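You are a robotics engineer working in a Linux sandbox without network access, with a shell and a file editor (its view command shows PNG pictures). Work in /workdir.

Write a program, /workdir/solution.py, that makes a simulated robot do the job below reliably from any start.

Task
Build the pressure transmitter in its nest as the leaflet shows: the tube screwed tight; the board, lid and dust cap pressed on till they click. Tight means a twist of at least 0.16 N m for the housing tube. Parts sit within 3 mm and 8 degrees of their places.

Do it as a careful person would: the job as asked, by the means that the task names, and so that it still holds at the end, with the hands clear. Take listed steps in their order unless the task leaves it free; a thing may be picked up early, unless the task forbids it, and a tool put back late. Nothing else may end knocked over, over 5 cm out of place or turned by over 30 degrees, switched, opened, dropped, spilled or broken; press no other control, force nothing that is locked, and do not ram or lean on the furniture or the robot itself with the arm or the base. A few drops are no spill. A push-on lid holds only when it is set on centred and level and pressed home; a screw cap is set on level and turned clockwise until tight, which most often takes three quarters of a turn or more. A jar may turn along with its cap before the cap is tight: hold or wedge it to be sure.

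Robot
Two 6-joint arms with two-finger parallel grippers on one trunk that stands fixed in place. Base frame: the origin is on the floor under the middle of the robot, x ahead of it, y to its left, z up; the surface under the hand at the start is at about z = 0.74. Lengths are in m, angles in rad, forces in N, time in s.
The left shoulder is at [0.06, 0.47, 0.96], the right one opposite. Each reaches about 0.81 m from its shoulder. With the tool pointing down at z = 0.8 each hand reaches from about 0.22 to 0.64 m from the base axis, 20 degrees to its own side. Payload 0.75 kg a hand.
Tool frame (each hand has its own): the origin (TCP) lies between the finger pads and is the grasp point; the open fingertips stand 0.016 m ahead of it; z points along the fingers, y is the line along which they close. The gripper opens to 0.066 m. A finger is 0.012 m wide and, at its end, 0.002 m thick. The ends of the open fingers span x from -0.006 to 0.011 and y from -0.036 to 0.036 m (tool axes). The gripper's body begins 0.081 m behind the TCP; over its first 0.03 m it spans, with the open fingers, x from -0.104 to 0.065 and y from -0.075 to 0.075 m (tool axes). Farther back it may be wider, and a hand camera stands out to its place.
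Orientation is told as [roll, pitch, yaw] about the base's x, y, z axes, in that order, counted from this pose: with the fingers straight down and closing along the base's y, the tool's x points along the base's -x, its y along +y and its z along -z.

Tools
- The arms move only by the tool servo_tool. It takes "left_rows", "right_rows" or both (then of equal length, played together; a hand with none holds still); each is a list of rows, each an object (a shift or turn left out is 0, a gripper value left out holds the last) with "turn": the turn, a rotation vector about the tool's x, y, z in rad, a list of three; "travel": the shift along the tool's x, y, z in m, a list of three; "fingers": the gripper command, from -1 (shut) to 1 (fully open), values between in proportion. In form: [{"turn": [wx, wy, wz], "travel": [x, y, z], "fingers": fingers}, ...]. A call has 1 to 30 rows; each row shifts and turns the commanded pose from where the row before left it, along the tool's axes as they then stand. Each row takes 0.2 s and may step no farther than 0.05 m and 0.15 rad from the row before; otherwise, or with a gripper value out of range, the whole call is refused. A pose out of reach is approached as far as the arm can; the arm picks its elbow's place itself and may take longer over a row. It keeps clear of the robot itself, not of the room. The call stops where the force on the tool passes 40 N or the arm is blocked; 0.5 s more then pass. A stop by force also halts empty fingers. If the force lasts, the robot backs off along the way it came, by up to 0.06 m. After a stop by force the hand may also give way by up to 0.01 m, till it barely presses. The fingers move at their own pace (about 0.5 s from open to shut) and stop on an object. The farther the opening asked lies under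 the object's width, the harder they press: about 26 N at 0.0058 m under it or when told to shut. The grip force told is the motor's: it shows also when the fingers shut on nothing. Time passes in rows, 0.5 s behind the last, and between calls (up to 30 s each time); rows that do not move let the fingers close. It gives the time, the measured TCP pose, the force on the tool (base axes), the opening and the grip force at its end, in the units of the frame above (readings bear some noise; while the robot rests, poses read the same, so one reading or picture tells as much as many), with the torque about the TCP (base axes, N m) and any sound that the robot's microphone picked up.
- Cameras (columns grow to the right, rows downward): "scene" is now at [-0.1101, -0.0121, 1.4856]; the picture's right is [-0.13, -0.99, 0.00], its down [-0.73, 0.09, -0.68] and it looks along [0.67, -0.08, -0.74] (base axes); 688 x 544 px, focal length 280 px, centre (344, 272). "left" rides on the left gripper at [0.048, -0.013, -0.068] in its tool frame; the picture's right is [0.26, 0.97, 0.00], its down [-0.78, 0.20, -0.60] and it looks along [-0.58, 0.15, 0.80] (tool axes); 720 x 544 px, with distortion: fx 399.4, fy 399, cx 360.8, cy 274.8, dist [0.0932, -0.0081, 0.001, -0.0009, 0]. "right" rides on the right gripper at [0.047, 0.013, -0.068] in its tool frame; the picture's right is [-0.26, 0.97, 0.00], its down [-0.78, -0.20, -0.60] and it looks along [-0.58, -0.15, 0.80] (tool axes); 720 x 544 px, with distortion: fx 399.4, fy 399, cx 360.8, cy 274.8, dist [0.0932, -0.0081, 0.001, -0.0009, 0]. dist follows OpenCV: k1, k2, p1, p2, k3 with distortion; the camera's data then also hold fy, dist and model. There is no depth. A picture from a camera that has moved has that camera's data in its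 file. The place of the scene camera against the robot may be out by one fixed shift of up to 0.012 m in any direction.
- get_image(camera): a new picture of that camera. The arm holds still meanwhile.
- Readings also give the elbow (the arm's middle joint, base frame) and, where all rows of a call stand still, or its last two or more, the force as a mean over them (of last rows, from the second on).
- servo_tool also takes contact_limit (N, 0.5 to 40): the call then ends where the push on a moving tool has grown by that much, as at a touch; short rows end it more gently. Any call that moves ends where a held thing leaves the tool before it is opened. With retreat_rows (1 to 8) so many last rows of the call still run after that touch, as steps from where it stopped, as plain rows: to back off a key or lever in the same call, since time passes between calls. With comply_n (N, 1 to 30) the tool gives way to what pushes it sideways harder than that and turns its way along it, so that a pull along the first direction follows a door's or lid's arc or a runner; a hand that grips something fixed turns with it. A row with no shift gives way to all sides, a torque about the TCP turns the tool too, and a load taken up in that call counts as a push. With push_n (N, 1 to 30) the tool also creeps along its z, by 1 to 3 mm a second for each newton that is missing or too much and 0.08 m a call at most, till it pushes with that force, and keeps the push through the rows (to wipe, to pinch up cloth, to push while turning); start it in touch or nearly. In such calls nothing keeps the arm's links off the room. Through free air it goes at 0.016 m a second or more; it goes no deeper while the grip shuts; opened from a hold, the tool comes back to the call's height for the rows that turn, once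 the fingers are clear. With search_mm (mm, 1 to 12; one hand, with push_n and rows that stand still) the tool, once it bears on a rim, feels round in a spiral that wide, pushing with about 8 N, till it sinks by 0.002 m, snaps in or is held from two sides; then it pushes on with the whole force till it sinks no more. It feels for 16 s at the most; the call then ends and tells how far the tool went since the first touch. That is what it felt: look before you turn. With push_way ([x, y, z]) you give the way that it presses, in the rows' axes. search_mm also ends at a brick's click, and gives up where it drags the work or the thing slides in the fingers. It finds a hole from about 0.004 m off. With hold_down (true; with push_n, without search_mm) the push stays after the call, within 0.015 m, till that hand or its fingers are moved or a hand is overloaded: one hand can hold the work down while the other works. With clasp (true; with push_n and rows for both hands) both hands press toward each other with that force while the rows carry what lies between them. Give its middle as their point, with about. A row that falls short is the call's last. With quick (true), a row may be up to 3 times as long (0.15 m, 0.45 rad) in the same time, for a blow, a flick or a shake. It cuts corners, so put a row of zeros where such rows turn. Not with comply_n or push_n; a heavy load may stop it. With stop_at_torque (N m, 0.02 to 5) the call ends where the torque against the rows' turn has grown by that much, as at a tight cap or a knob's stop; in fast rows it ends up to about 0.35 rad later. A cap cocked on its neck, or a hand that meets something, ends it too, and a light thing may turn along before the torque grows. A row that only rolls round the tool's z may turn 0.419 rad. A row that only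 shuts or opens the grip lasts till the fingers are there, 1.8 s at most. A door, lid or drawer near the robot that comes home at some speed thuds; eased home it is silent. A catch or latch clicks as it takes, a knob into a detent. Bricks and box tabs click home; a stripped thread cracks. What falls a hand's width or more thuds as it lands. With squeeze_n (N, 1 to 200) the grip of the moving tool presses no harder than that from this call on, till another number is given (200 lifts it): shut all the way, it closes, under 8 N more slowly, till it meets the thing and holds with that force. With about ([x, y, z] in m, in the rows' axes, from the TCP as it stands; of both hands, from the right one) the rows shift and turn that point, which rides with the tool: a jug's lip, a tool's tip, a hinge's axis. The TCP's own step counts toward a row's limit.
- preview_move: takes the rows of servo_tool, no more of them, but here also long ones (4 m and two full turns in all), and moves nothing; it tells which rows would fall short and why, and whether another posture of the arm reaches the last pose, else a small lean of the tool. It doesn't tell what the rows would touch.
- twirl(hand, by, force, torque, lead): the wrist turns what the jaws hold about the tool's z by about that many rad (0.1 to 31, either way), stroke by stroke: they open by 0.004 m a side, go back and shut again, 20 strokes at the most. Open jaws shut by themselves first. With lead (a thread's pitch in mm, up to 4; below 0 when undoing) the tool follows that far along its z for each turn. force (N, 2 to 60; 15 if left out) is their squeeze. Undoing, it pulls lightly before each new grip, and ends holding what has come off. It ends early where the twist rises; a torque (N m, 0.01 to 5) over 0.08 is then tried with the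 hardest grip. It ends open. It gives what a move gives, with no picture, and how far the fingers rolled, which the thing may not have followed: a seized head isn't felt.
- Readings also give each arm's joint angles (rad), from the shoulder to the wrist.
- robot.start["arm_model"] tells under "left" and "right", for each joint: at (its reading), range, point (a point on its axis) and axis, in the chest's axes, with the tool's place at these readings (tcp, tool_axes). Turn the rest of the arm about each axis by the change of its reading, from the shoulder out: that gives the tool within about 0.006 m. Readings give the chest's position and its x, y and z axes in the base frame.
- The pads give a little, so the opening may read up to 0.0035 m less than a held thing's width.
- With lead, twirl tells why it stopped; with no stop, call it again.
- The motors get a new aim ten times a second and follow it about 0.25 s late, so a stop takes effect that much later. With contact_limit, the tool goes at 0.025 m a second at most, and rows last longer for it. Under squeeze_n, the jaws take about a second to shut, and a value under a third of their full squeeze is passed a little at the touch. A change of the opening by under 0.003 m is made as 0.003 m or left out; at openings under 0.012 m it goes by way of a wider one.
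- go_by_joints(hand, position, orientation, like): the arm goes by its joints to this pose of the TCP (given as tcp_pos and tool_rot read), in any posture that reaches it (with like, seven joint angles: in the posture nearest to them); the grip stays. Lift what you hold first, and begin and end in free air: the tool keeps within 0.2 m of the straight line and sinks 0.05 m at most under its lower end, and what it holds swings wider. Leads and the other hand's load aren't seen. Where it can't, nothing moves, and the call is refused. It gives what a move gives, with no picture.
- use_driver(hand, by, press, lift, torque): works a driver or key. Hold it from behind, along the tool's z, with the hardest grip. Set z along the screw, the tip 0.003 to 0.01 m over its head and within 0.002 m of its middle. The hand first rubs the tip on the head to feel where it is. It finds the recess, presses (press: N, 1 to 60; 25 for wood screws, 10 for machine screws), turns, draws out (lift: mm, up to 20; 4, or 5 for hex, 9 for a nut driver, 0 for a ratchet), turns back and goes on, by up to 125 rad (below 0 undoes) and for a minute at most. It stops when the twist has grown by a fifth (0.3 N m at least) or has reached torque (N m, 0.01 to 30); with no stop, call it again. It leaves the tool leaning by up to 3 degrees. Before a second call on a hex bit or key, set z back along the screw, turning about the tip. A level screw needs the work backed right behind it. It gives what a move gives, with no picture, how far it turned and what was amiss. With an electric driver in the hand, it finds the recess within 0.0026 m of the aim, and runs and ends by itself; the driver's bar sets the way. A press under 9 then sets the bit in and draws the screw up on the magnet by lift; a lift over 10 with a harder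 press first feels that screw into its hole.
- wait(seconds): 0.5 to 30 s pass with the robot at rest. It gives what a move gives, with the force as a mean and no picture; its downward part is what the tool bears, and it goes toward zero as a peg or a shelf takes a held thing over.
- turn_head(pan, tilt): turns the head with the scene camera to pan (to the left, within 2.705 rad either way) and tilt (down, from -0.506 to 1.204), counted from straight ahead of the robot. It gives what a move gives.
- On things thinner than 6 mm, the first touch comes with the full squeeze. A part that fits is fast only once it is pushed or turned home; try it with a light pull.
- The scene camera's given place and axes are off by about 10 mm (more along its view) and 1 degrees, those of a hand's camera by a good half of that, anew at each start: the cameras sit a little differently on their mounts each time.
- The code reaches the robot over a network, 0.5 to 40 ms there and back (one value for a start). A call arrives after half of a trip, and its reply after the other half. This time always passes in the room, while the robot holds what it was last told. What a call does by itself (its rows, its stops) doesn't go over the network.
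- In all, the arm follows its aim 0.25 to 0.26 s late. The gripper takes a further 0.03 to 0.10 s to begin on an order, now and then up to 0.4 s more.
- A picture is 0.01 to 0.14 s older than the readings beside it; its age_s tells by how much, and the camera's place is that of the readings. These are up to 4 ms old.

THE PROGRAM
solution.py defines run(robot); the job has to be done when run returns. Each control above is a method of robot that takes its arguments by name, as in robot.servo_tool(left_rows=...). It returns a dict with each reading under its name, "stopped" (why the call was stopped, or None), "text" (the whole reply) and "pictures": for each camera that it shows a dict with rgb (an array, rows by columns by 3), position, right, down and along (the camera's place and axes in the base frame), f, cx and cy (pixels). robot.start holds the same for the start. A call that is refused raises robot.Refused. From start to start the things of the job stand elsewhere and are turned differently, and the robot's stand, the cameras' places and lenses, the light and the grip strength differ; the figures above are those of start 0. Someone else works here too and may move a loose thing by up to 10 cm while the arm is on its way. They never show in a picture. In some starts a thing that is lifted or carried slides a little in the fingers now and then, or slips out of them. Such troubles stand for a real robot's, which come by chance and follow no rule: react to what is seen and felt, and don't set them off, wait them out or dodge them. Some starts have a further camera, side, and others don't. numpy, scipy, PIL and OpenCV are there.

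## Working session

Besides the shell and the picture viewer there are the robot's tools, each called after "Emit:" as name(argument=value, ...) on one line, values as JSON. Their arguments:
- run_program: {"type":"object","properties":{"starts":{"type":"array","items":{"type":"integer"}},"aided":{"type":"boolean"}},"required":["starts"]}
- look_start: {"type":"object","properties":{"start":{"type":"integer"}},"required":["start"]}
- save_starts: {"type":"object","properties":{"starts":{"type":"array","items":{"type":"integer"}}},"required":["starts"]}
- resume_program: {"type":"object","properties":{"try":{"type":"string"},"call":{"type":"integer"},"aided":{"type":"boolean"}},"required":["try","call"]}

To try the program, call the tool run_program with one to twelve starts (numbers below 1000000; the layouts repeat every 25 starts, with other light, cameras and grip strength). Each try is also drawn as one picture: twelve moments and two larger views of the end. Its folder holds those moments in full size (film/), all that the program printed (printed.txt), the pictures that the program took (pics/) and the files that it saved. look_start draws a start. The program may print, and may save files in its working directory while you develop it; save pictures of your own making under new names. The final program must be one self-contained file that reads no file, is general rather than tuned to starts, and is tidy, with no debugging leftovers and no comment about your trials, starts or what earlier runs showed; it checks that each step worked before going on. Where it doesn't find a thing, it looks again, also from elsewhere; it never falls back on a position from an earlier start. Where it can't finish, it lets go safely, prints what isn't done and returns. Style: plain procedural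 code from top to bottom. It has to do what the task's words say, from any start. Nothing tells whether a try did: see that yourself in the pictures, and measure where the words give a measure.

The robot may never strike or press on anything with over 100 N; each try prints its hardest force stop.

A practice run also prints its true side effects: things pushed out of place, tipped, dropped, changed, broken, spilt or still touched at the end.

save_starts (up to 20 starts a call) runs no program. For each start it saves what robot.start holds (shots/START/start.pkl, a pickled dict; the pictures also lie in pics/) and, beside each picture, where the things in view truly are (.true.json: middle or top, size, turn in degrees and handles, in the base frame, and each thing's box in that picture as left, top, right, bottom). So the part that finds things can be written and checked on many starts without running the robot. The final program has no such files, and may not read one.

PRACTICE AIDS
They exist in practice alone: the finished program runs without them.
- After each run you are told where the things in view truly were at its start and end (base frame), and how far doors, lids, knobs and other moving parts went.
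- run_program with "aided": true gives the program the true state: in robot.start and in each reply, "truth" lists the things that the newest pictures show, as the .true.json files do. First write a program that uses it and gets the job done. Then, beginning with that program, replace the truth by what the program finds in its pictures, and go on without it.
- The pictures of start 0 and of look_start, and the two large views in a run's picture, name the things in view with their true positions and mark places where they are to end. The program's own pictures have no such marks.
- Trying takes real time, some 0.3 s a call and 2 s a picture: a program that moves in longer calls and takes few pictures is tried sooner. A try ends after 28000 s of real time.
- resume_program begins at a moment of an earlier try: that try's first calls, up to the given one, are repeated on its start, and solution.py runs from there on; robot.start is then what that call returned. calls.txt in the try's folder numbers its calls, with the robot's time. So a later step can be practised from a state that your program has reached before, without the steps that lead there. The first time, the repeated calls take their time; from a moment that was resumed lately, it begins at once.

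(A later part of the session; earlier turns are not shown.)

```bash
cd /workdir && awk '$1>=240 && $1<=345' runs/052_start62/log.txt | cut -c1-140 | awk '$2!="inch" || ($1>=255 && $1<=282)' | head -70
```

```text
242 bear left True (0,) z[449.68 -53.85 804.72] F[6.0, -8.4, -2.1] twist -0.07 w21.1
249 bear left True (0,) z[449.29 -53.94 805.34] F[8.2, -11.6, -0.3] twist -0.01 w21.1
252 bear left True (0,) z[449.84 -53.53 809.03] F[-3.7, 3.9, -0.8] twist 0.04 w21.1
255 bear left True (0,) z[448.31 -56.27 807.06] F[-0.2, 1.4, -0.5] twist -0.02 w21.1
256 inch left True [ 1.2  0.4 -0.6 -3.4 -6.2  4.2] z805.7 push 0 F[-5.5, 7.2, -0.3] w21.1
257 bear left True (0,) z[449.86 -55.69 809.33] F[-4.6, 6.7, -1.4] twist -0.09 w21.1
257 settle left True 21 calls [ 0.6  0.4 -1.3 -3.5 -3.3  4.7]
259 gauge left True rel [   0.7   -0.3   12.7  166.2 -167.    -1.2] intool [ 6.71 -0.09 15.02] axis [-176.    0. -984.] sup 1.00
260 inch left True [  2.6  -4.5  -0.1 116.7  27.9  -4.3] z805.3 push 0 F[-12.4, 15.0, 1.0] w21.1
261 inch left True [  9.7  -9.3   1.5  26.6   8.2 -12.9] z803.7 push 0 F[-9.0, 10.6, 0.8] w21.1
262 inch left True [ 33.7 -44.2  21.1 -19.1 -16.  -18.8] z784.1 push 0 F[12.7, -17.0, -3.5] w21.1
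263 inch left True [ 26.8 -34.8  13.6  -1.9  -1.    4. ] z791.5 push 0 F[-10.5, 14.6, 0.9] w21.1
264 inch left True [ 20.2 -27.3   5.5  -2.3  -1.4   7.5] z799.7 push 0 F[-11.7, 14.7, 1.1] w21.1
265 inch left True [ 13.2 -19.8  -0.8  -1.1   0.8   4.4] z806.0 push 0 F[-12.5, 15.0, 0.1] w21.1
266 inch left True [  8.8 -15.8   0.6  -0.3   1.4   6.2] z804.5 push 0 F[-5.1, 6.0, 1.7] w21.1
267 inch left True [ 49.  -75.4  20.5 -19.8 -15.8 -23.5] z784.7 push 0 F[10.6, -12.7, -3.7] w21.1
268 inch left True [ 39.4 -68.5  10.4  -1.4   1.1   3.9] z794.7 push 0 F[-8.4, 11.0, 1.2] w21.1
269 inch left True [ 29.7 -61.7   1.3  -0.9   1.5   5.2] z803.8 push 0 F[-10.0, 11.9, 0.5] w21.1
270 inch left True [ 20.6 -54.1   0.7  -2.4  -0.    5.7] z804.4 push 0 F[-11.2, 14.1, 0.3] w21.1
271 inch left True [ 12.6 -45.7   1.7  -2.6  -0.3   7.4] z803.4 push 0 F[-12.0, 15.0, 1.8] w21.1
272 inch left True [  4.2 -36.3   0.4  -1.3  -0.2   2. ] z804.8 push 0 F[-13.0, 15.5, 0.8] w21.1
273 inch left True [ -0.9 -28.5   0.6   0.   -1.   -0.9] z804.5 push 0 F[-11.7, 15.8, 0.5] w21.1
274 inch left True [  0.3 -21.5   0.    7.4   4.1   1.8] z805.1 push 0 F[-7.0, 10.1, 1.2] w21.1
275 inch left True [  6.2 -26.4  13.  -12.8 -11.1 -11.9] z792.2 push 0 F[10.4, -14.0, -1.4] w21.1
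276 inch left True [  2.6 -20.7   6.2   2.3   4.3   4.3] z798.9 push 0 F[-9.2, 10.9, 1.2] w21.1
277 play left False stopped in row 2 (left hand): the force on the tool passed its limit at 40 N (the readings are from after the stop); the
277 inch left False [  4.7 -22.9  11.9  -5.4  -3.3  -0.9] z793.2 push 0 F[3.6, -4.9, 1.7] w21.1
277 settle left False 18 calls [  4.7 -22.9  11.9  -5.4  -3.3  -0.9]
279 gauge left True rel [ -20.5  -10.1    1.2   98.8 -100.5   -0.4] intool [ 6.48 -0.14 13.  ] axis [  -30.     0. -1000.] sup 0.77
281 inch left True [ 64.4 -96.9  19.6  16.1  -9.8 -29.6] z785.5 push 0 F[10.4, -12.4, -3.7] w21.1
282 inch left True [ 57.2 -87.8  10.4   3.1   3.    1.3] z794.7 push 0 F[-8.8, 11.7, 1.3] w21.1
300 settle left False 21 calls [ 18.3 -73.7   0.9  -4.1   0.5  -0.6]
302 gauge left True rel [ -66.2  -36.8    9.5  124.5 -115.6   -0.6] intool [ 6.63 -0.19 13.58] axis [ 143.   -5. -990.] sup 0.89
322 settle left False 20 calls [  29.1 -115.8   -0.6   -2.5   -1.2   -6.3]
324 gauge left True rel [-104.3  -57.9    8.6   57.2  -56.9   -0.1] intool [ 6.26 -0.39 16.49] axis [ 225.   -6. -974.] sup 0.98
324 line_up left True 
327 lower left  3 calls left -5.7
329 insert left  
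334 examine   holder True [311.72 139.9  756.13] lean 0 TRUE [312 142 757] yaw -64.0 tilt 0
334 resight   gasket False [315.96 130.98 770.75] lean 0 TRUE [421  65 742] yaw -105.0 tilt 0
336 examine   gasket True [419.11  63.35 742.22] lean 0 TRUE [421  65 742] yaw -105.0 tilt 0
336 fasten  False gasket
339 plan   gasket cost 5.34 right relay False q [ 0.97  1.03  0.96  0.05  0.74 -0.11] [ 0.83  0.68  1.45 -0.04  0.59  0.07] w22 skew 0.00
342 resight   gasket True [419.22  62.59 742.53] lean 0 TRUE [421  65 742] yaw -105.0 tilt 0
344 resight   gasket True [418.94  62.57 742.8 ] lean 0 TRUE [421  65 742] yaw -105.0 tilt 0
```

```bash
cd /workdir && wc -l src/*.py && cat src/10_head.py src/30_arm.py
```

```text
   94 src/10_head.py
   74 src/20_shapes.py
  250 src/30_arm.py
  125 src/35_room.py
  238 src/40_vision.py
  140 src/45_colour.py
  134 src/50_calib.py
  159 src/60_find.py
  211 src/70_plan.py
  139 src/80_handle.py
  159 src/82_insert.py
   75 src/85_screw.py
  124 src/90_run.py
 1922 total
"""Builds the pressure transmitter in its nest.

The arms are first calibrated on the nest, which is screwed to the bench. Each part is then found, gripped,
measured in the fingers by both hand cameras, set on the stack and checked there. Poses are 4x4 matrices in the
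base frame, in metres; shapes are given in millimetres.
"""
import contextlib
import functools
import itertools
from types import SimpleNamespace

import cv2
import numpy as np
from scipy.optimize import least_squares
from scipy.spatial import ConvexHull
from scipy.spatial.transform import Rotation

MM = 0.001
DEG = np.pi / 180
BENCH = 0.74
HANDS = ("left", "right")
OTHER = {"left": "right", "right": "left"}
SIDE = {"left": 1, "right": -1}
UP = np.array([0.0, 0.0, 1.0])

state = SimpleNamespace()


class Stuck(Exception):
    """The job cannot go on."""


class Lost(Exception):
    """The part in work is not where it was thought to be, or cannot be brought where it should go."""


# ---------------------------------------------------------------- poses

def turn(vector):
    return cv2.Rodrigues(np.array(vector, float))[0]


def frame(axes=np.eye(3), place=(0, 0, 0)):
    pose = np.eye(4)
    pose[:3, :3], pose[:3, 3] = axes, place
    return pose


def inverse(pose):
    return frame(pose[:3, :3].T, -pose[:3, :3].T @ pose[:3, 3])


def apply(pose, points):
    return np.asarray(points) @ pose[:3, :3].T + pose[:3, 3]


def shift(x=0.0, y=0.0, z=0.0):
    return frame(place=(x, y, z))


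def spin(angle):
    return frame(turn([0, 0, angle]))


def nudge(change):
    """The pose of a shift and a rotation vector."""
    return frame(turn(change[3:6]), change[:3])


def change_of(pose):
    return np.r_[pose[:3, 3], Rotation.from_matrix(pose[:3, :3]).as_rotvec()]


def blend(start, end, share):
    rotation = change_of(inverse(start) @ end)[3:]
    return frame(start[:3, :3] @ turn(rotation * share), start[:3, 3] + share * (end[:3, 3] - start[:3, 3]))


def yaw_of(pose):
    return np.arctan2(pose[1, 0], pose[0, 0])


def wrap(angle, period=2 * np.pi):
    return (angle + period / 2) % period - period / 2


def lean_of(pose):
    return np.arccos(np.clip(pose[2, 2], -1, 1))


def about(point, pose):
    """A motion that is made about a point instead of the origin."""
    return shift(*point) @ pose @ shift(*-point)


# ---------------------------------------------------------------- arms
# Joints: waist, shoulder, elbow, forearm roll, wrist pitch, wrist roll, counted alike for both arms.

SHOULDER = {hand: np.array([0.06, 0.47 * SIDE[hand], 0.96]) for hand in HANDS}
UPPER_ARM, FOREARM, HAND_LENGTH = np.array([0.05955, 0, 0.3]), 0.3, 0.2
DOWN = np.diag([-1.0, 1.0, -1.0])
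FLANGE = turn([0, -np.pi / 2, 0]) @ DOWN
LOWEST = np.array([-1.8, -1.0, 0.47, -2.6, 0.22, -2.9])
HIGHEST = np.array([1.8, 1.19, 2.9, 2.6, 2.1, 2.9])
STIFFNESS = np.array([250.0, 280.0, 230.0, 25.0, 45.0, 10.0])
MIRROR = {hand: np.array([-side, 1, 1, -side, 1, -side]) for hand, side in SIDE.items()}
OPEN = 0.066
PINCH = np.array([3.5, 0, 16]) * MM


def chain(hand, joints):
    """The tool's pose, the joints' axes and a point on each."""
    axes, points = [], []
    rotation, place = np.eye(3), SHOULDER[hand]
    links = (np.zeros(3), UPPER_ARM, [FOREARM, 0, 0], np.zeros(3), np.zeros(3), [HAND_LENGTH, 0, 0])
    for axis, angle, link in zip((2, 1, 1, 0, 1, 0), joints - [0, 0, np.pi / 2, 0, 0, 0], links):
        axes.append(rotation[:, axis])
        points.append(place)
        rotation = rotation @ turn(np.eye(3)[axis] * angle)
        place = place + rotation @ link
    return frame(rotation @ FLANGE, place), np.array(axes), np.array(points)


def jacobian(hand, joints, point):
    _, axes, points = chain(hand, joints)
    return np.vstack([np.cross(axes, point - points).T, axes.T])


def solve_joints(hand, poses):
    """The joint angles for one tool pose or many; out of reach the elbow reads 0."""
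    wrist = poses[..., :3, 3] - HAND_LENGTH * poses[..., :3, 2] - SHOULDER[hand]
    waist = np.arctan2(wrist[..., 1], wrist[..., 0])
    span, upper = np.linalg.norm(wrist, axis=-1), np.linalg.norm(UPPER_ARM)
    bend = np.arccos(np.clip((span ** 2 - upper ** 2 - FOREARM ** 2) / (2 * upper * FOREARM), -1, 1))
    crook = np.arctan2(UPPER_ARM[0], UPPER_ARM[2])
    shoulder = np.arccos(wrist[..., 2] / span) - crook - np.arctan2(FOREARM * np.sin(bend),
                                                                    upper + FOREARM * np.cos(bend))
    elbow = bend + crook
    forearm = Rotation.from_euler("ZY", np.c_[waist.ravel(), (shoulder + elbow).ravel() - np.pi / 2]).inv()
    m = forearm.as_matrix().reshape(waist.shape + (3, 3)) @ poses[..., :3, :3] @ FLANGE.T
    return np.stack([waist, shoulder, np.where(bend > 0, elbow, 0), np.arctan2(m[..., 1, 0], -m[..., 2, 0]),
                     np.arccos(np.clip(m[..., 0, 0], -1, 1)), np.arctan2(m[..., 0, 1], m[..., 0, 2])], -1)


def levers(hand, joints):
    """How far the hand's weight hangs out from each joint."""
    tool = chain(hand, joints)[0]
    return -jacobian(hand, joints, apply(tool, [0, 0, -0.12]))[2]


def true_joints(hand, joints, errors=None):
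    """The links' angles at these motor readings: each is off by a constant and sags with its lever."""
    errors = state.errors[hand] if errors is None else errors
    return joints + errors[:6] + errors[6:12] * (levers(hand, joints) - [0, 0.4, 0.25, 0, 0, 0])


def motor_joints(hand, tool):
    joints = solve_joints(hand, tool)
    motors = joints - state.errors[hand][:6]
    return np.clip(motors - (true_joints(hand, motors) - joints), -3, HIGHEST + 0.03)


def read_pose(reply, hand):
    return frame(Rotation.from_euler("xyz", reply[hand + "_tool_rot"]).as_matrix() @ DOWN, reply[hand + "_tcp_pos"])


def read_joints(hand):
    """The motors' angles: their coarse readings, refined by the tool's pose."""
    joints = np.delete(state.reply[hand + "_joint angles"], 2) * MIRROR[hand]
    rough, read = chain(hand, joints)[0], read_pose(state.reply, hand)
    miss = np.r_[read[:3, 3] - rough[:3, 3], change_of(read @ inverse(rough))[3:]]
    weights = np.array([8, 8, 8, 0.6, 0.6, 0.6])
    rates = weights[:, None] * jacobian(hand, joints, rough[:3, 3])
    return joints + np.linalg.solve(rates.T @ rates + np.eye(6), rates.T @ (weights * miss))


def tool_pose(hand):
    return chain(hand, true_joints(hand, read_joints(hand)))[0]


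def opening(hand):
    return state.reply[hand + "_opening"]


def reachable(hand, poses):
    joints = solve_joints(hand, poses) - state.errors[hand][:6]
    return ((joints > LOWEST) & (joints < HIGHEST)).all(-1)


def bearing(hand, point):
    return np.arctan2(point[1] - SHOULDER[hand][1], point[0] - SHOULDER[hand][0])


def slanted(heading, slant, place=(0, 0, 0)):
    """A tool pose whose fingers lean from straight down toward a heading, the camera behind them."""
    return frame(turn([0, 0, heading]) @ turn([0, -slant, 0]) @ DOWN, place)


def play(hand, aims, step=0.03, fingers=None, **options):
    """Sends the motors through these joint aims. The commanded pose is kept track of."""
    rows, joints = [], state.aim[hand]
    pose = chain(hand, joints)[0]
    for aim in aims:
        count = 1
        while True:
            poses = [chain(hand, joints + (aim - joints) * (i + 1) / count)[0] for i in range(count)]
            moves = np.array([change_of(inverse(a) @ b) for a, b in zip([pose] + poses, poses)])
            excess = max(np.linalg.norm(moves[:, :3], axis=1).max() / step,
                         np.linalg.norm(moves[:, 3:], axis=1).max() / min(0.14, 6 * step))
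            if excess <= 1:
                break
            count = int(np.ceil(count * excess))
        rows += [{"travel": move[:3].tolist(), "turn": move[3:].tolist()} for move in moves]
        joints, pose = aim, poses[-1]
    if fingers is not None:
        rows[0]["fingers"] = float(np.clip(2 * fingers / OPEN - 1, -1, 1))
    state.aim[hand], way = joints, joints - state.aim[hand]
    for first in range(0, len(rows), 30):
        state.reply = state.robot.servo_tool(**{hand + "_rows": rows[first:first + 30]}, **options)
        state.clicks += any(sound in state.reply["text"].partition("heard:")[2] for sound in ("snap", "click"))
        stopped = state.reply["stopped"]
        if stopped or "out of reach" in state.reply["text"]:
            state.aim[hand] = read_joints(hand) if stopped else aim_for(hand, read_joints(hand), way)
            state.adrift.add(hand)
            if stopped and "left the tool" in stopped and hand in state.held:
                raise Lost
            return False
    return True


def give(hand, joints, force):
    """How far the joints yield to a force on the fingertips."""
    return jacobian(hand, joints, apply(chain(hand, joints)[0], PINCH))[:3].T @ force / STIFFNESS


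def lags(hand, joints):
    """How far each joint trails its aim while it slides backward (row 0) and forward (row 1)."""
    lever = levers(hand, joints)
    weight = PARTS[state.held[hand][0]].weight if hand in state.held else 0
    return (MM * np.array([[3, 72 * lever[1], 16, 3.5, 6, 4.5], [-2.5, 14 * lever[1], -3, -3.5, -6, -4.5]])
            + give(hand, joints, -weight * UP) + state.lag_change[hand])


def learn_lags(hand, goal, way):
    miss = np.clip(read_joints(hand) - goal, -5 * MM, 5 * MM)
    state.lag_change[hand] = np.clip(state.lag_change[hand] + 0.3 * np.array([miss * (way < 0), miss * (way > 0)]),
                                     -15 * MM, 15 * MM)


def aim_for(hand, goal, way):
    """An aim that leads each moving joint by its friction, and leaves the others in the middle of their play."""
    back, forward = lags(hand, goal)
    return goal - (back + forward + np.sign(way) * (forward - back)) / 2


def follow(hand, goals, step=0.03, **options):
    """Takes the motors through these joint goals."""
    aims = [aim_for(hand, goal, goal - last) for last, goal in zip([read_joints(hand)] + goals, goals)]
    return play(hand, aims + aims[-1:], step, **options)


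def glide(hand, goal, step=0.03, **options):
    """Moves the tool along a straight line."""
    start = tool_pose(hand)
    move = change_of(inverse(start) @ goal)
    count = int(max(np.linalg.norm(move[:3]) / step, np.linalg.norm(move[3:]) / min(0.14, 6 * step)) * 1.15) + 1
    return follow(hand, [motor_joints(hand, blend(start, goal, (i + 1) / count)) for i in range(count)], step,
                  **options)


def miss_of(hand, goal, point):
    """The shift of a point of the tool, and the turn, that are left to a goal pose."""
    tool = tool_pose(hand)
    return np.r_[apply(goal, point) - apply(tool, point), change_of(goal @ inverse(tool))[3:]]


def inch(hand, goal, point, push=0.0, learn=True):
    """One small step, with a push downward. Joints that would hardly move stay, and the others make up for them."""
    joints = read_joints(hand)
    weights = 1 / (MM * np.array([0.15, 0.15, 0.5, 8, 8, 8]))
    rates = weights[:, None] * jacobian(hand, true_joints(hand, joints), apply(tool_pose(hand), point))
    miss = weights * np.clip(miss_of(hand, goal, point), *np.outer([-1, 1], np.repeat([8 * MM, 5 * DEG], 3)))
    free = np.ones(6, bool)
    for least in ([0, 0, 8, 0, 0, 0], [1.2, 1.5, 0, 0, 0, 0], [0, 0, 0, 1, 1, 6], np.zeros(6)):
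        move = np.zeros(6)
        move[free] = np.linalg.lstsq(rates[:, free], miss, rcond=None)[0]
        free &= np.abs(move) >= MM * np.array(least)
    aim = aim_for(hand, joints + move, move) + give(hand, joints, -push * UP)
    done = play(hand, [aim, aim])
    if done and learn:
        learn_lags(hand, joints + move, move)
    return done


def settle(hand, goal, point=PINCH, within=0.6 * MM, tries=10):
    """Brings a point of the tool to rest on its goal. Each try scatters anew, so the wish is eased as they go."""
    def there():
        return np.linalg.norm(miss_of(hand, goal, point) * [1, 1, 0.4, 0.02, 0.02, 0.02]) < within * (1 + count / tries)

    anchor(hand)
    for count in range(2 * tries):
        if there() and bear(hand, 0) and there():
            return True
        if not inch(hand, goal, point):
            return False
    return np.linalg.norm(miss_of(hand, goal, point)[:3]) < 4 * MM


def bear(hand, push, torque=0.0):
    """Stays in place, bearing down with a force and twisting clockwise about the upright with a torque."""
    joints = read_joints(hand)
    yielded = give(hand, joints, -push * UP) - chain(hand, joints)[1][:, 2] * torque / STIFFNESS
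    return play(hand, [aim_for(hand, joints, np.where(np.abs(yielded) > 2 * MM, yielded, 0)) + yielded] * 3)


def set_fingers(hand, width, squeeze=200):
    return play(hand, [state.aim[hand]], fingers=width, squeeze_n=squeeze)


def swing(hand, goal):
    """Goes by the joints through free air. This also fixes the commanded pose anew."""
    joints = motor_joints(hand, goal)
    joints = joints - lags(hand, joints).mean(0)
    pose = chain(hand, joints)[0]
    try:
        state.reply = state.robot.go_by_joints(
            hand=hand, position=pose[:3, 3].tolist(), like=np.insert(joints * MIRROR[hand], 2, 0).tolist(),
            orientation=Rotation.from_matrix(pose[:3, :3] @ DOWN).as_euler("xyz").tolist())
    except state.robot.Refused:
        return follow(hand, [joints])
    if state.reply["stopped"]:
        state.aim[hand] = read_joints(hand)
        state.adrift.add(hand)
        return False
    state.aim[hand] = joints
    state.adrift.discard(hand)
    return True


def anchor(hand):
    """After a stop the commanded pose is known only roughly; it is fixed anew where the tool is."""
    if hand in state.adrift:
        swing(hand, tool_pose(hand))
```

```bash
cd /workdir && cat src/82_insert.py
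```

```text
# ---------------------------------------------------------------- building the stack

def watch(worker, point):
    """Brings the other hand's camera to where it sees a point past the working hand."""
    hand, tool = OTHER[worker], tool_pose(worker)
    fingers = finger_poses(tool, opening(worker))
    points = point + block((-1, 1), (-1, 1), (-1, 0.3)) * 8 * MM
    across = np.arctan2(tool[1, 0], tool[0, 0]) - bearing(hand, point)

    def sees(pose):
        eye = (pose @ state.mount[hand])[:3, 3]
        screens = [("finger", finger) for finger in fingers] + things_but("nest", *state.built)
        return np.any([hidden(name, place, eye, points) for name, place in screens], 0).mean() < 0.2

    swivel = np.clip(wrap(across, np.pi) / DEG, -15, 15)
    return (go_to_see(hand, point, 0.08, 32, swivel, floor=0.03, sees=sees)
            or go_to_see(hand, point, 0.08, 32, swivel, floor=0.03))


def fit_stack(views, body):
    """Fits a part together with the nest and the parts in it, which tie the cameras to each other."""
    shown = [name for name in state.built if name != body.name]
    stack = [unknown(name, state.things[name], (0.25, 0.25, 0.2, 0.01, 0.01, 1)) for name in shown]
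    stack.append(unknown("nest", state.things["nest"], FIXED))
    around = things_but("nest", body.name, *shown)
    cameras = fit(views, stack, (6, 4, 3), around + [(body.name, body.pose)], (0.8, 0.25))
    views = [SimpleNamespace(**{**vars(view), "pose": camera.pose}) for view, camera in zip(views, cameras)]
    body = sought(views, body, things_but(body.name))
    fit(views, [body] + stack, (3, 2, 2), around, (0.4, 0.12))
    for member in stack[:-1]:
        state.things[member.name] = member.pose
    return body


def gauge(hand):
    """Measures the held part against the stack with both cameras, and notes how it sits in the fingers."""
    name, in_tool = state.held[hand]
    views = [look(hand), look(OTHER[hand])]
    tool = views[0].tool
    axes = tool @ shift(*apply(in_tool, [0, 0, PARTS[name].height]))
    for spread in ((1.5, 0.5, 2, 1, 4, 1), (4, 1, 5, 3, 10, 3)):
        body = fit_stack(views, unknown(name, tool @ in_tool, spread, axes))
        if body.support > 0.45:
            state.held[hand] = name, inverse(tool) @ body.pose
            return True
    return False


def aim_of(hand, lift, aside):
    """The pose that the held part is to have this far above and beside its seat."""
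    name = state.held[hand][0]
    return nearest_turn(name, seat_of(name) @ shift(*aside, lift), held_pose(hand))


def line_up(hand, aside):
    """Holds the part just clear of the stack, correcting by the cameras till it hangs straight over its seat."""
    name, seen = state.held[hand][0], gauge(hand)
    for _ in range(4):
        in_tool = state.held[hand][1]
        settle(hand, aim_of(hand, PARTS[name].entry + 3 * MM, aside) @ inverse(in_tool), in_tool[:3, 3])
        check_hold(hand)
        seen = gauge(hand) or seen
        miss = change_of(inverse(aim_of(hand, 0, aside)) @ held_pose(hand))
        if np.linalg.norm(miss[:2]) < 0.8 * MM and np.linalg.norm(miss[3:]) < 1.5 * DEG:
            break
    return seen


def press(hand, strongest):
    """Pushes down harder and harder till something clicks or the fingers slide, steering against any drift.

    Each push is taken back within its call, so that the soft arm does not plunge after fingers that slip.
    """
    clicks, start, joints = state.clicks, tool_pose(hand), read_joints(hand)
    rates = jacobian(hand, joints, apply(start, PINCH))
    aim = aim_for(hand, joints, np.array([0, 1, 0, 0, 0, 0]))
    for push in range(4, strongest + 1, 2):
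        miss = miss_of(hand, start, PINCH)
        if state.clicks > clicks or miss[2] > 4 * MM or np.linalg.norm(miss[:2]) > 5 * MM:
            break
        aim += 0.7 * np.linalg.solve(rates, miss * [1, 1, 0, 1, 1, 1])
        if not play(hand, [aim + give(hand, joints, -push * UP)] * 3 + [aim], 0.045):
            break


def press_with_tips(hand, name):
    """Sets the shut fingertips on the top of a part and presses it home."""
    top = apply(state.things[name], [0, 0, SHAPES[name].corners[:, 2].max()])
    poses = np.array([slanted(bearing(hand, top), slant * DEG, top) @ shift(*-PINCH) @ shift(z=-1.5 * MM)
                      for slant in range(0, 50, 4)])
    tool = poses[strain(hand, poses).argmin()]
    park(OTHER[hand])
    set_fingers(hand, 0)
    if travel(hand, shift(z=0.015) @ tool) and settle(hand, shift(z=3 * MM) @ tool):
        for depth in (-1, 0.5, 2):
            inch(hand, shift(z=-depth * MM) @ tool, PINCH, learn=False)
        press(hand, 32)
        bear(hand, 1)
    glide(hand, raised(hand, tool_pose(hand), 0.03), 0.008)


def insert(hand, goal):
    """Carries the held part over its seat, lines it up, lowers it and presses it if it has to click.

    Where it is held up on the way, it is lifted and tried again a little to one side.
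    """
    name, clicks = state.held[hand][0], state.clicks
    wanted = PARTS[name]
    carry(hand, shift(z=wanted.entry + 0.014) @ goal)
    if not watch(hand, goal[:3, 3] + min(0.06, wanted.entry + 5 * MM) * UP):
        raise Stuck(f"the other hand cannot watch the {name}")
    for aside in 1.3 * MM * np.array([(0, 0), (0, 0), (-1, 0), (1, 0), (0, -1), (0, 1), (-1, -1), (1, 1), (0, 0)]):
        if not line_up(hand, aside):
            break
        left = lower(hand, aim_of(hand, wanted.stop, aside), wanted.near if wanted.clicks else 1.5 * MM)
        if left > wanted.near and gauge(hand):
            left = (held_pose(hand) - aim_of(hand, wanted.stop, aside))[2, 3]
        if left < wanted.near or state.clicks > clicks:
            if wanted.clicks and state.clicks == clicks:
                press(hand, round(0.8 * min(wanted.squeeze, 30)))
            if name != "gasket":
                bear(hand, 1)
            return let_go(hand)
        glide(hand, shift(z=wanted.entry + 6 * MM - left - wanted.stop) @ tool_pose(hand), 0.006)
    raise Lost


def inspect(name, rough):
    """Looks for a part on the stack with both cameras, and notes its pose if it is there."""
    state.things[name] = rough
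    point = middle_of(name) - 0.015 * UP
    for hand in sorted(HANDS, key=lambda hand: np.linalg.norm(tool_pose(hand)[:3, 3] - point)):
        go_to_see(hand, point, 0.09, 30, floor=0.03)
    views = [look(hand) for hand in HANDS]
    for spread in ((1, 1, 2, 2, 2, 2), (4, 4, 5, 8, 8, 8)):
        body = fit_stack(views, unknown(name, rough, spread))
        if body.support > 0.45 and body.count > 40:
            state.things[name] = body.pose
            return True
    return False


def seated(name, lift=0.0):
    """Whether a part is on its seat, or this far above it."""
    pose = state.things[name]
    miss = change_of(inverse(nearest_turn(name, shift(z=lift) @ seat_of(name), pose)) @ pose)
    slack = 1.8 if name == "gasket" else 1
    return (np.linalg.norm(miss[:2]) < 2.3 * MM * slack and abs(miss[2]) < 1.6 * MM * slack
            and np.linalg.norm(miss[3:5]) < 4 * DEG * slack ** 2 and abs(miss[5]) < 4.5 * DEG)


def note_built(name):
    """Counts a part to the stack, upright and at the height of its seat."""
    pose = spin(yaw_of(state.things[name]))
    pose[:3, 3] = *middle_of(name)[:2], seat_of(name)[2, 3]
    state.things[name] = pose
    state.built.append(name)
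    state.failures = {hand: [] for hand in HANDS}
```

```bash
cd /workdir && cat src/80_handle.py src/85_screw.py
```

```text
# ---------------------------------------------------------------- picking up and setting down

def nearest_turn(name, goal, pose):
    """The goal, turned about its axis as near to a pose as the part's symmetry allows."""
    turned = change_of(inverse(goal) @ pose)[5]
    return goal @ spin(turned - (wrap(turned, PERIOD[name] * DEG) if name in PERIOD else 0))


def top_of(name):
    return apply(state.things[name], SHAPES[name].corners)[:, 2].max()


def resight(view, name):
    """Measures a resting part again from close by. Tells whether it is still there."""
    if name in state.on_holder:
        holder = sought([view], unknown("holder", state.things["holder"], (3, 3, 2, 0.4, 0.4, 2)), things_but("holder"))
        if holder.support < 0.5:
            return False
        state.things["holder"] = holder.pose
        for rider in state.on_holder:
            state.things[rider] = holder.pose @ ON_HOLDER[rider]
        body = unknown(name, state.things[name], (0.7, 0.7, 0.3, 1, 1, 1.5))
        fit([view], [body], (4, 3, 2, 2), things_but(name))
    else:
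        pose = state.things[name]
        if on_bench(name):
            pose = shift(z=BENCH - apply(pose, SHAPES[name].corners)[:, 2].min()) @ pose
        pose = aligned(view, name, pose, (0,), 16, things_but(name))[1]
        body = sought([view], at_rest(name, pose, 2, 3), things_but(name))
    if body.support < 0.35 or body.count < 30:
        return False
    state.things[name] = body.pose
    return True


def holds(hand):
    return hand in state.held and abs(opening(hand) - state.gripped[hand]) < max(2.5 * MM, 0.25 * state.gripped[hand])


def check_hold(hand):
    if not holds(hand):
        raise Lost


def held_pose(hand):
    return tool_pose(hand) @ state.held[hand][1]


def pick(move):
    """Measures a part from above and from close by, takes it with the move's grip and lifts it."""
    def around():
        return skewed(name, state.things[name], move.skew) @ move.grip["tool"]

    def above():
        return shift(z=top_of(name) + 12 * MM - apply(around(), PINCH)[2]) @ around()

    def clear(tool, width):
        return reachable(hand, tool) and headroom(heights, tool, hand_points(width), 5 * MM) > 4 * MM

    hand, name, width = move.hand, move.name, move.grip["width"]
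    heights, wide, ready = height_map((name,)), min(OPEN, width + 0.036), OPEN if move.skew else width + GAP
    wide = wide if clear(above(), wide) else ready
    start = next((tool for tool in (above() @ shift(z=-0.035), shift(z=0.02) @ above()) if clear(tool, wide)), above())
    park(OTHER[hand])
    set_fingers(hand, wide)
    if not (travel(hand, start) and resight(look(hand), name)
            and glide(hand, above(), 0.01) and resight(look(hand), name)):
        raise Lost
    set_fingers(hand, ready)
    if not (settle(hand, above()) and glide(hand, shift(z=2 * MM) @ around(), 0.008)
            and settle(hand, around(), within=0.5 * MM)):
        raise Lost
    set_fingers(hand, 0, PARTS[name].squeeze)
    if not -4.5 * MM < opening(hand) - width < 2 * MM:
        raise Lost
    tool = tool_pose(hand)
    in_tool = inverse(tool) @ skewed(name, state.things.pop(name), move.skew)
    in_tool[1, 3] -= apply(in_tool, [0, 0, PARTS[name].height])[1]
    state.held[hand], state.gripped[hand] = (name, in_tool), opening(hand)
    state.on_holder.discard(name)
    glide(hand, shift(z=0.03) @ tool, 0.006)
    check_hold(hand)


def carry(hand, pose):
    if not travel(hand, pose @ inverse(state.held[hand][1])):
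        raise Lost
    check_hold(hand)


def lower(hand, goal, near):
    """Lowers the held part along the upright through a goal pose, and returns the height that is left.

    It ends at the goal, at a click, where the part slides off to the side, or where it is held up: near the goal
    at once, higher up only after a light push.
    """
    name, in_tool = state.held[hand]
    foot, tool = in_tool[:3, 3], goal @ inverse(in_tool)
    left = lowest = -miss_of(hand, tool, foot)[2]
    clicks, stalls, known = state.clicks, 0, state.lag_change[hand]
    while left > -1.5 * MM * (PARTS[name].stop == 0) + 0.4 * MM and state.clicks == clicks:
        if stalls >= (3 if left < near else 5):
            break
        if not inch(hand, shift(z=left - 2 * MM) @ tool, foot, (0, 0, 2, 3, 4)[stalls], stalls == 0):
            break
        miss = miss_of(hand, tool, foot)
        left = -miss[2]
        if stalls > 1 and np.linalg.norm(miss[:2]) > 3.5 * MM:
            break
        if left < lowest - 0.5 * MM:
            lowest, stalls, known = left, 0, state.lag_change[hand]
        else:
            stalls += 1
            if stalls == 2:
                state.lag_change[hand] = known
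    check_hold(hand)
    return left


def let_go(hand):
    """Opens the fingers and draws them up, clear of what they held."""
    name, lift = None, 0.04
    if hand in state.held:
        name = state.held[hand][0]
        state.things[name] = held_pose(hand)
        lift = max(top_of(name) + 15 * MM - apply(tool_pose(hand), PINCH)[2], 0.02)
        del state.held[hand]
    set_fingers(hand, min(OPEN, opening(hand) + GAP))
    glide(hand, raised(hand, tool_pose(hand), lift), 0.008)


def set_down(hand, goal):
    carry(hand, shift(z=0.03) @ goal)
    glide(hand, shift(z=8 * MM) @ goal @ inverse(state.held[hand][1]), 0.008)
    lower(hand, shift(z=-3 * MM) @ goal, 9 * MM)
    bear(hand, 0.5)
    state.relays.append(state.held[hand][0])
    let_go(hand)

# ---------------------------------------------------------------- screwing

TIGHT = 0.3


def plan_strokes():
    """The hand and the tool poses of one clockwise stroke about the tube's axis."""
    top, best = apply(seat_of("tube"), [0, 0, 0.066]), (np.inf, None, None)
    heights = height_map(("tube", *state.built))
    for hand, half, slant in itertools.product(HANDS, (70, 60, 45, 30), range(0, 50, 4)):
        poses = np.array([slanted(bearing(hand, top) + angle * DEG, slant * DEG, top) @ shift(*-PINCH)
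                          for angle in range(half, -half - 1, -5)])
        cost = strain(hand, poses).mean() + 40 / half
        if cost < best[0] and headroom(heights, poses, hand_points(0.052), 10 * MM).min() > 5 * MM:
            best = cost, hand, poses
    if best[1] is None:
        raise Stuck("neither hand can turn the tube")
    return best[1:]


def twist(hand):
    """The clockwise torque with which the wrist turns the fingers."""
    return np.dot(state.reply[hand + "_torque"], -tool_pose(hand)[:3, 2])


def is_tight(hand):
    """Twists harder and harder at a standstill and tells whether the tube bears enough of that."""
    for torque in (0.45, 0.45, 0.55, 0.65, 0.75):
        before = tool_pose(hand)
        bear(hand, 4, torque)
        if twist(hand) > TIGHT and abs(change_of(tool_pose(hand) @ inverse(before))[5]) < 2 * DEG:
            return True
    return False


def screw_tube():
    """Turns the tube stroke by stroke, bearing down on it, till it is tight."""
    hand, poses = plan_strokes()
    goals = [motor_joints(hand, pose) for pose in poses]
    aims = [aim_for(hand, goal, goal - last) + give(hand, goal, -3 * UP) for last, goal in zip(goals, goals[1:])]
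    park(OTHER[hand])
    set_fingers(hand, 0.052)
    if not (travel(hand, raised(hand, poses[0], 0.035)) and glide(hand, poses[0], 0.008)):
        raise Stuck("there is no free way to the tube")
    tight = False
    for _ in range(int(6 * 72 / len(aims))):
        swing(hand, poses[0])
        settle(hand, poses[0], within=1.5 * MM, tries=5)
        set_fingers(hand, 0)
        if abs(opening(hand) - PARTS["tube"].width) > 4 * MM:
            break
        tight = not play(hand, aims + aims[-1:], stop_at_torque=0.25) and is_tight(hand)
        if tight:
            bear(hand, 2)
            break
        set_fingers(hand, 0.052)
        turned = np.abs(np.array(goals) - read_joints(hand)).sum(1).argmin()
        follow(hand, goals[turned::-3] + goals[:1])
    let_go(hand)
    return tight


def fasten_tube():
    """Screws on a tube that stands on its thread. Tells whether it is tight and down on its seat."""
    stop = PARTS["tube"].stop
    for _ in range(2):
        if not any(seated("tube", lift) for lift in (0, stop / 2, stop)):
            return False
        tight = screw_tube()
        if inspect("tube", seat_of("tube")) and tight and seated("tube"):
            return True
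    if not seated("tube", stop):
        raise Stuck("the tube has taken its thread but does not come tight on its seat")
    return False
```

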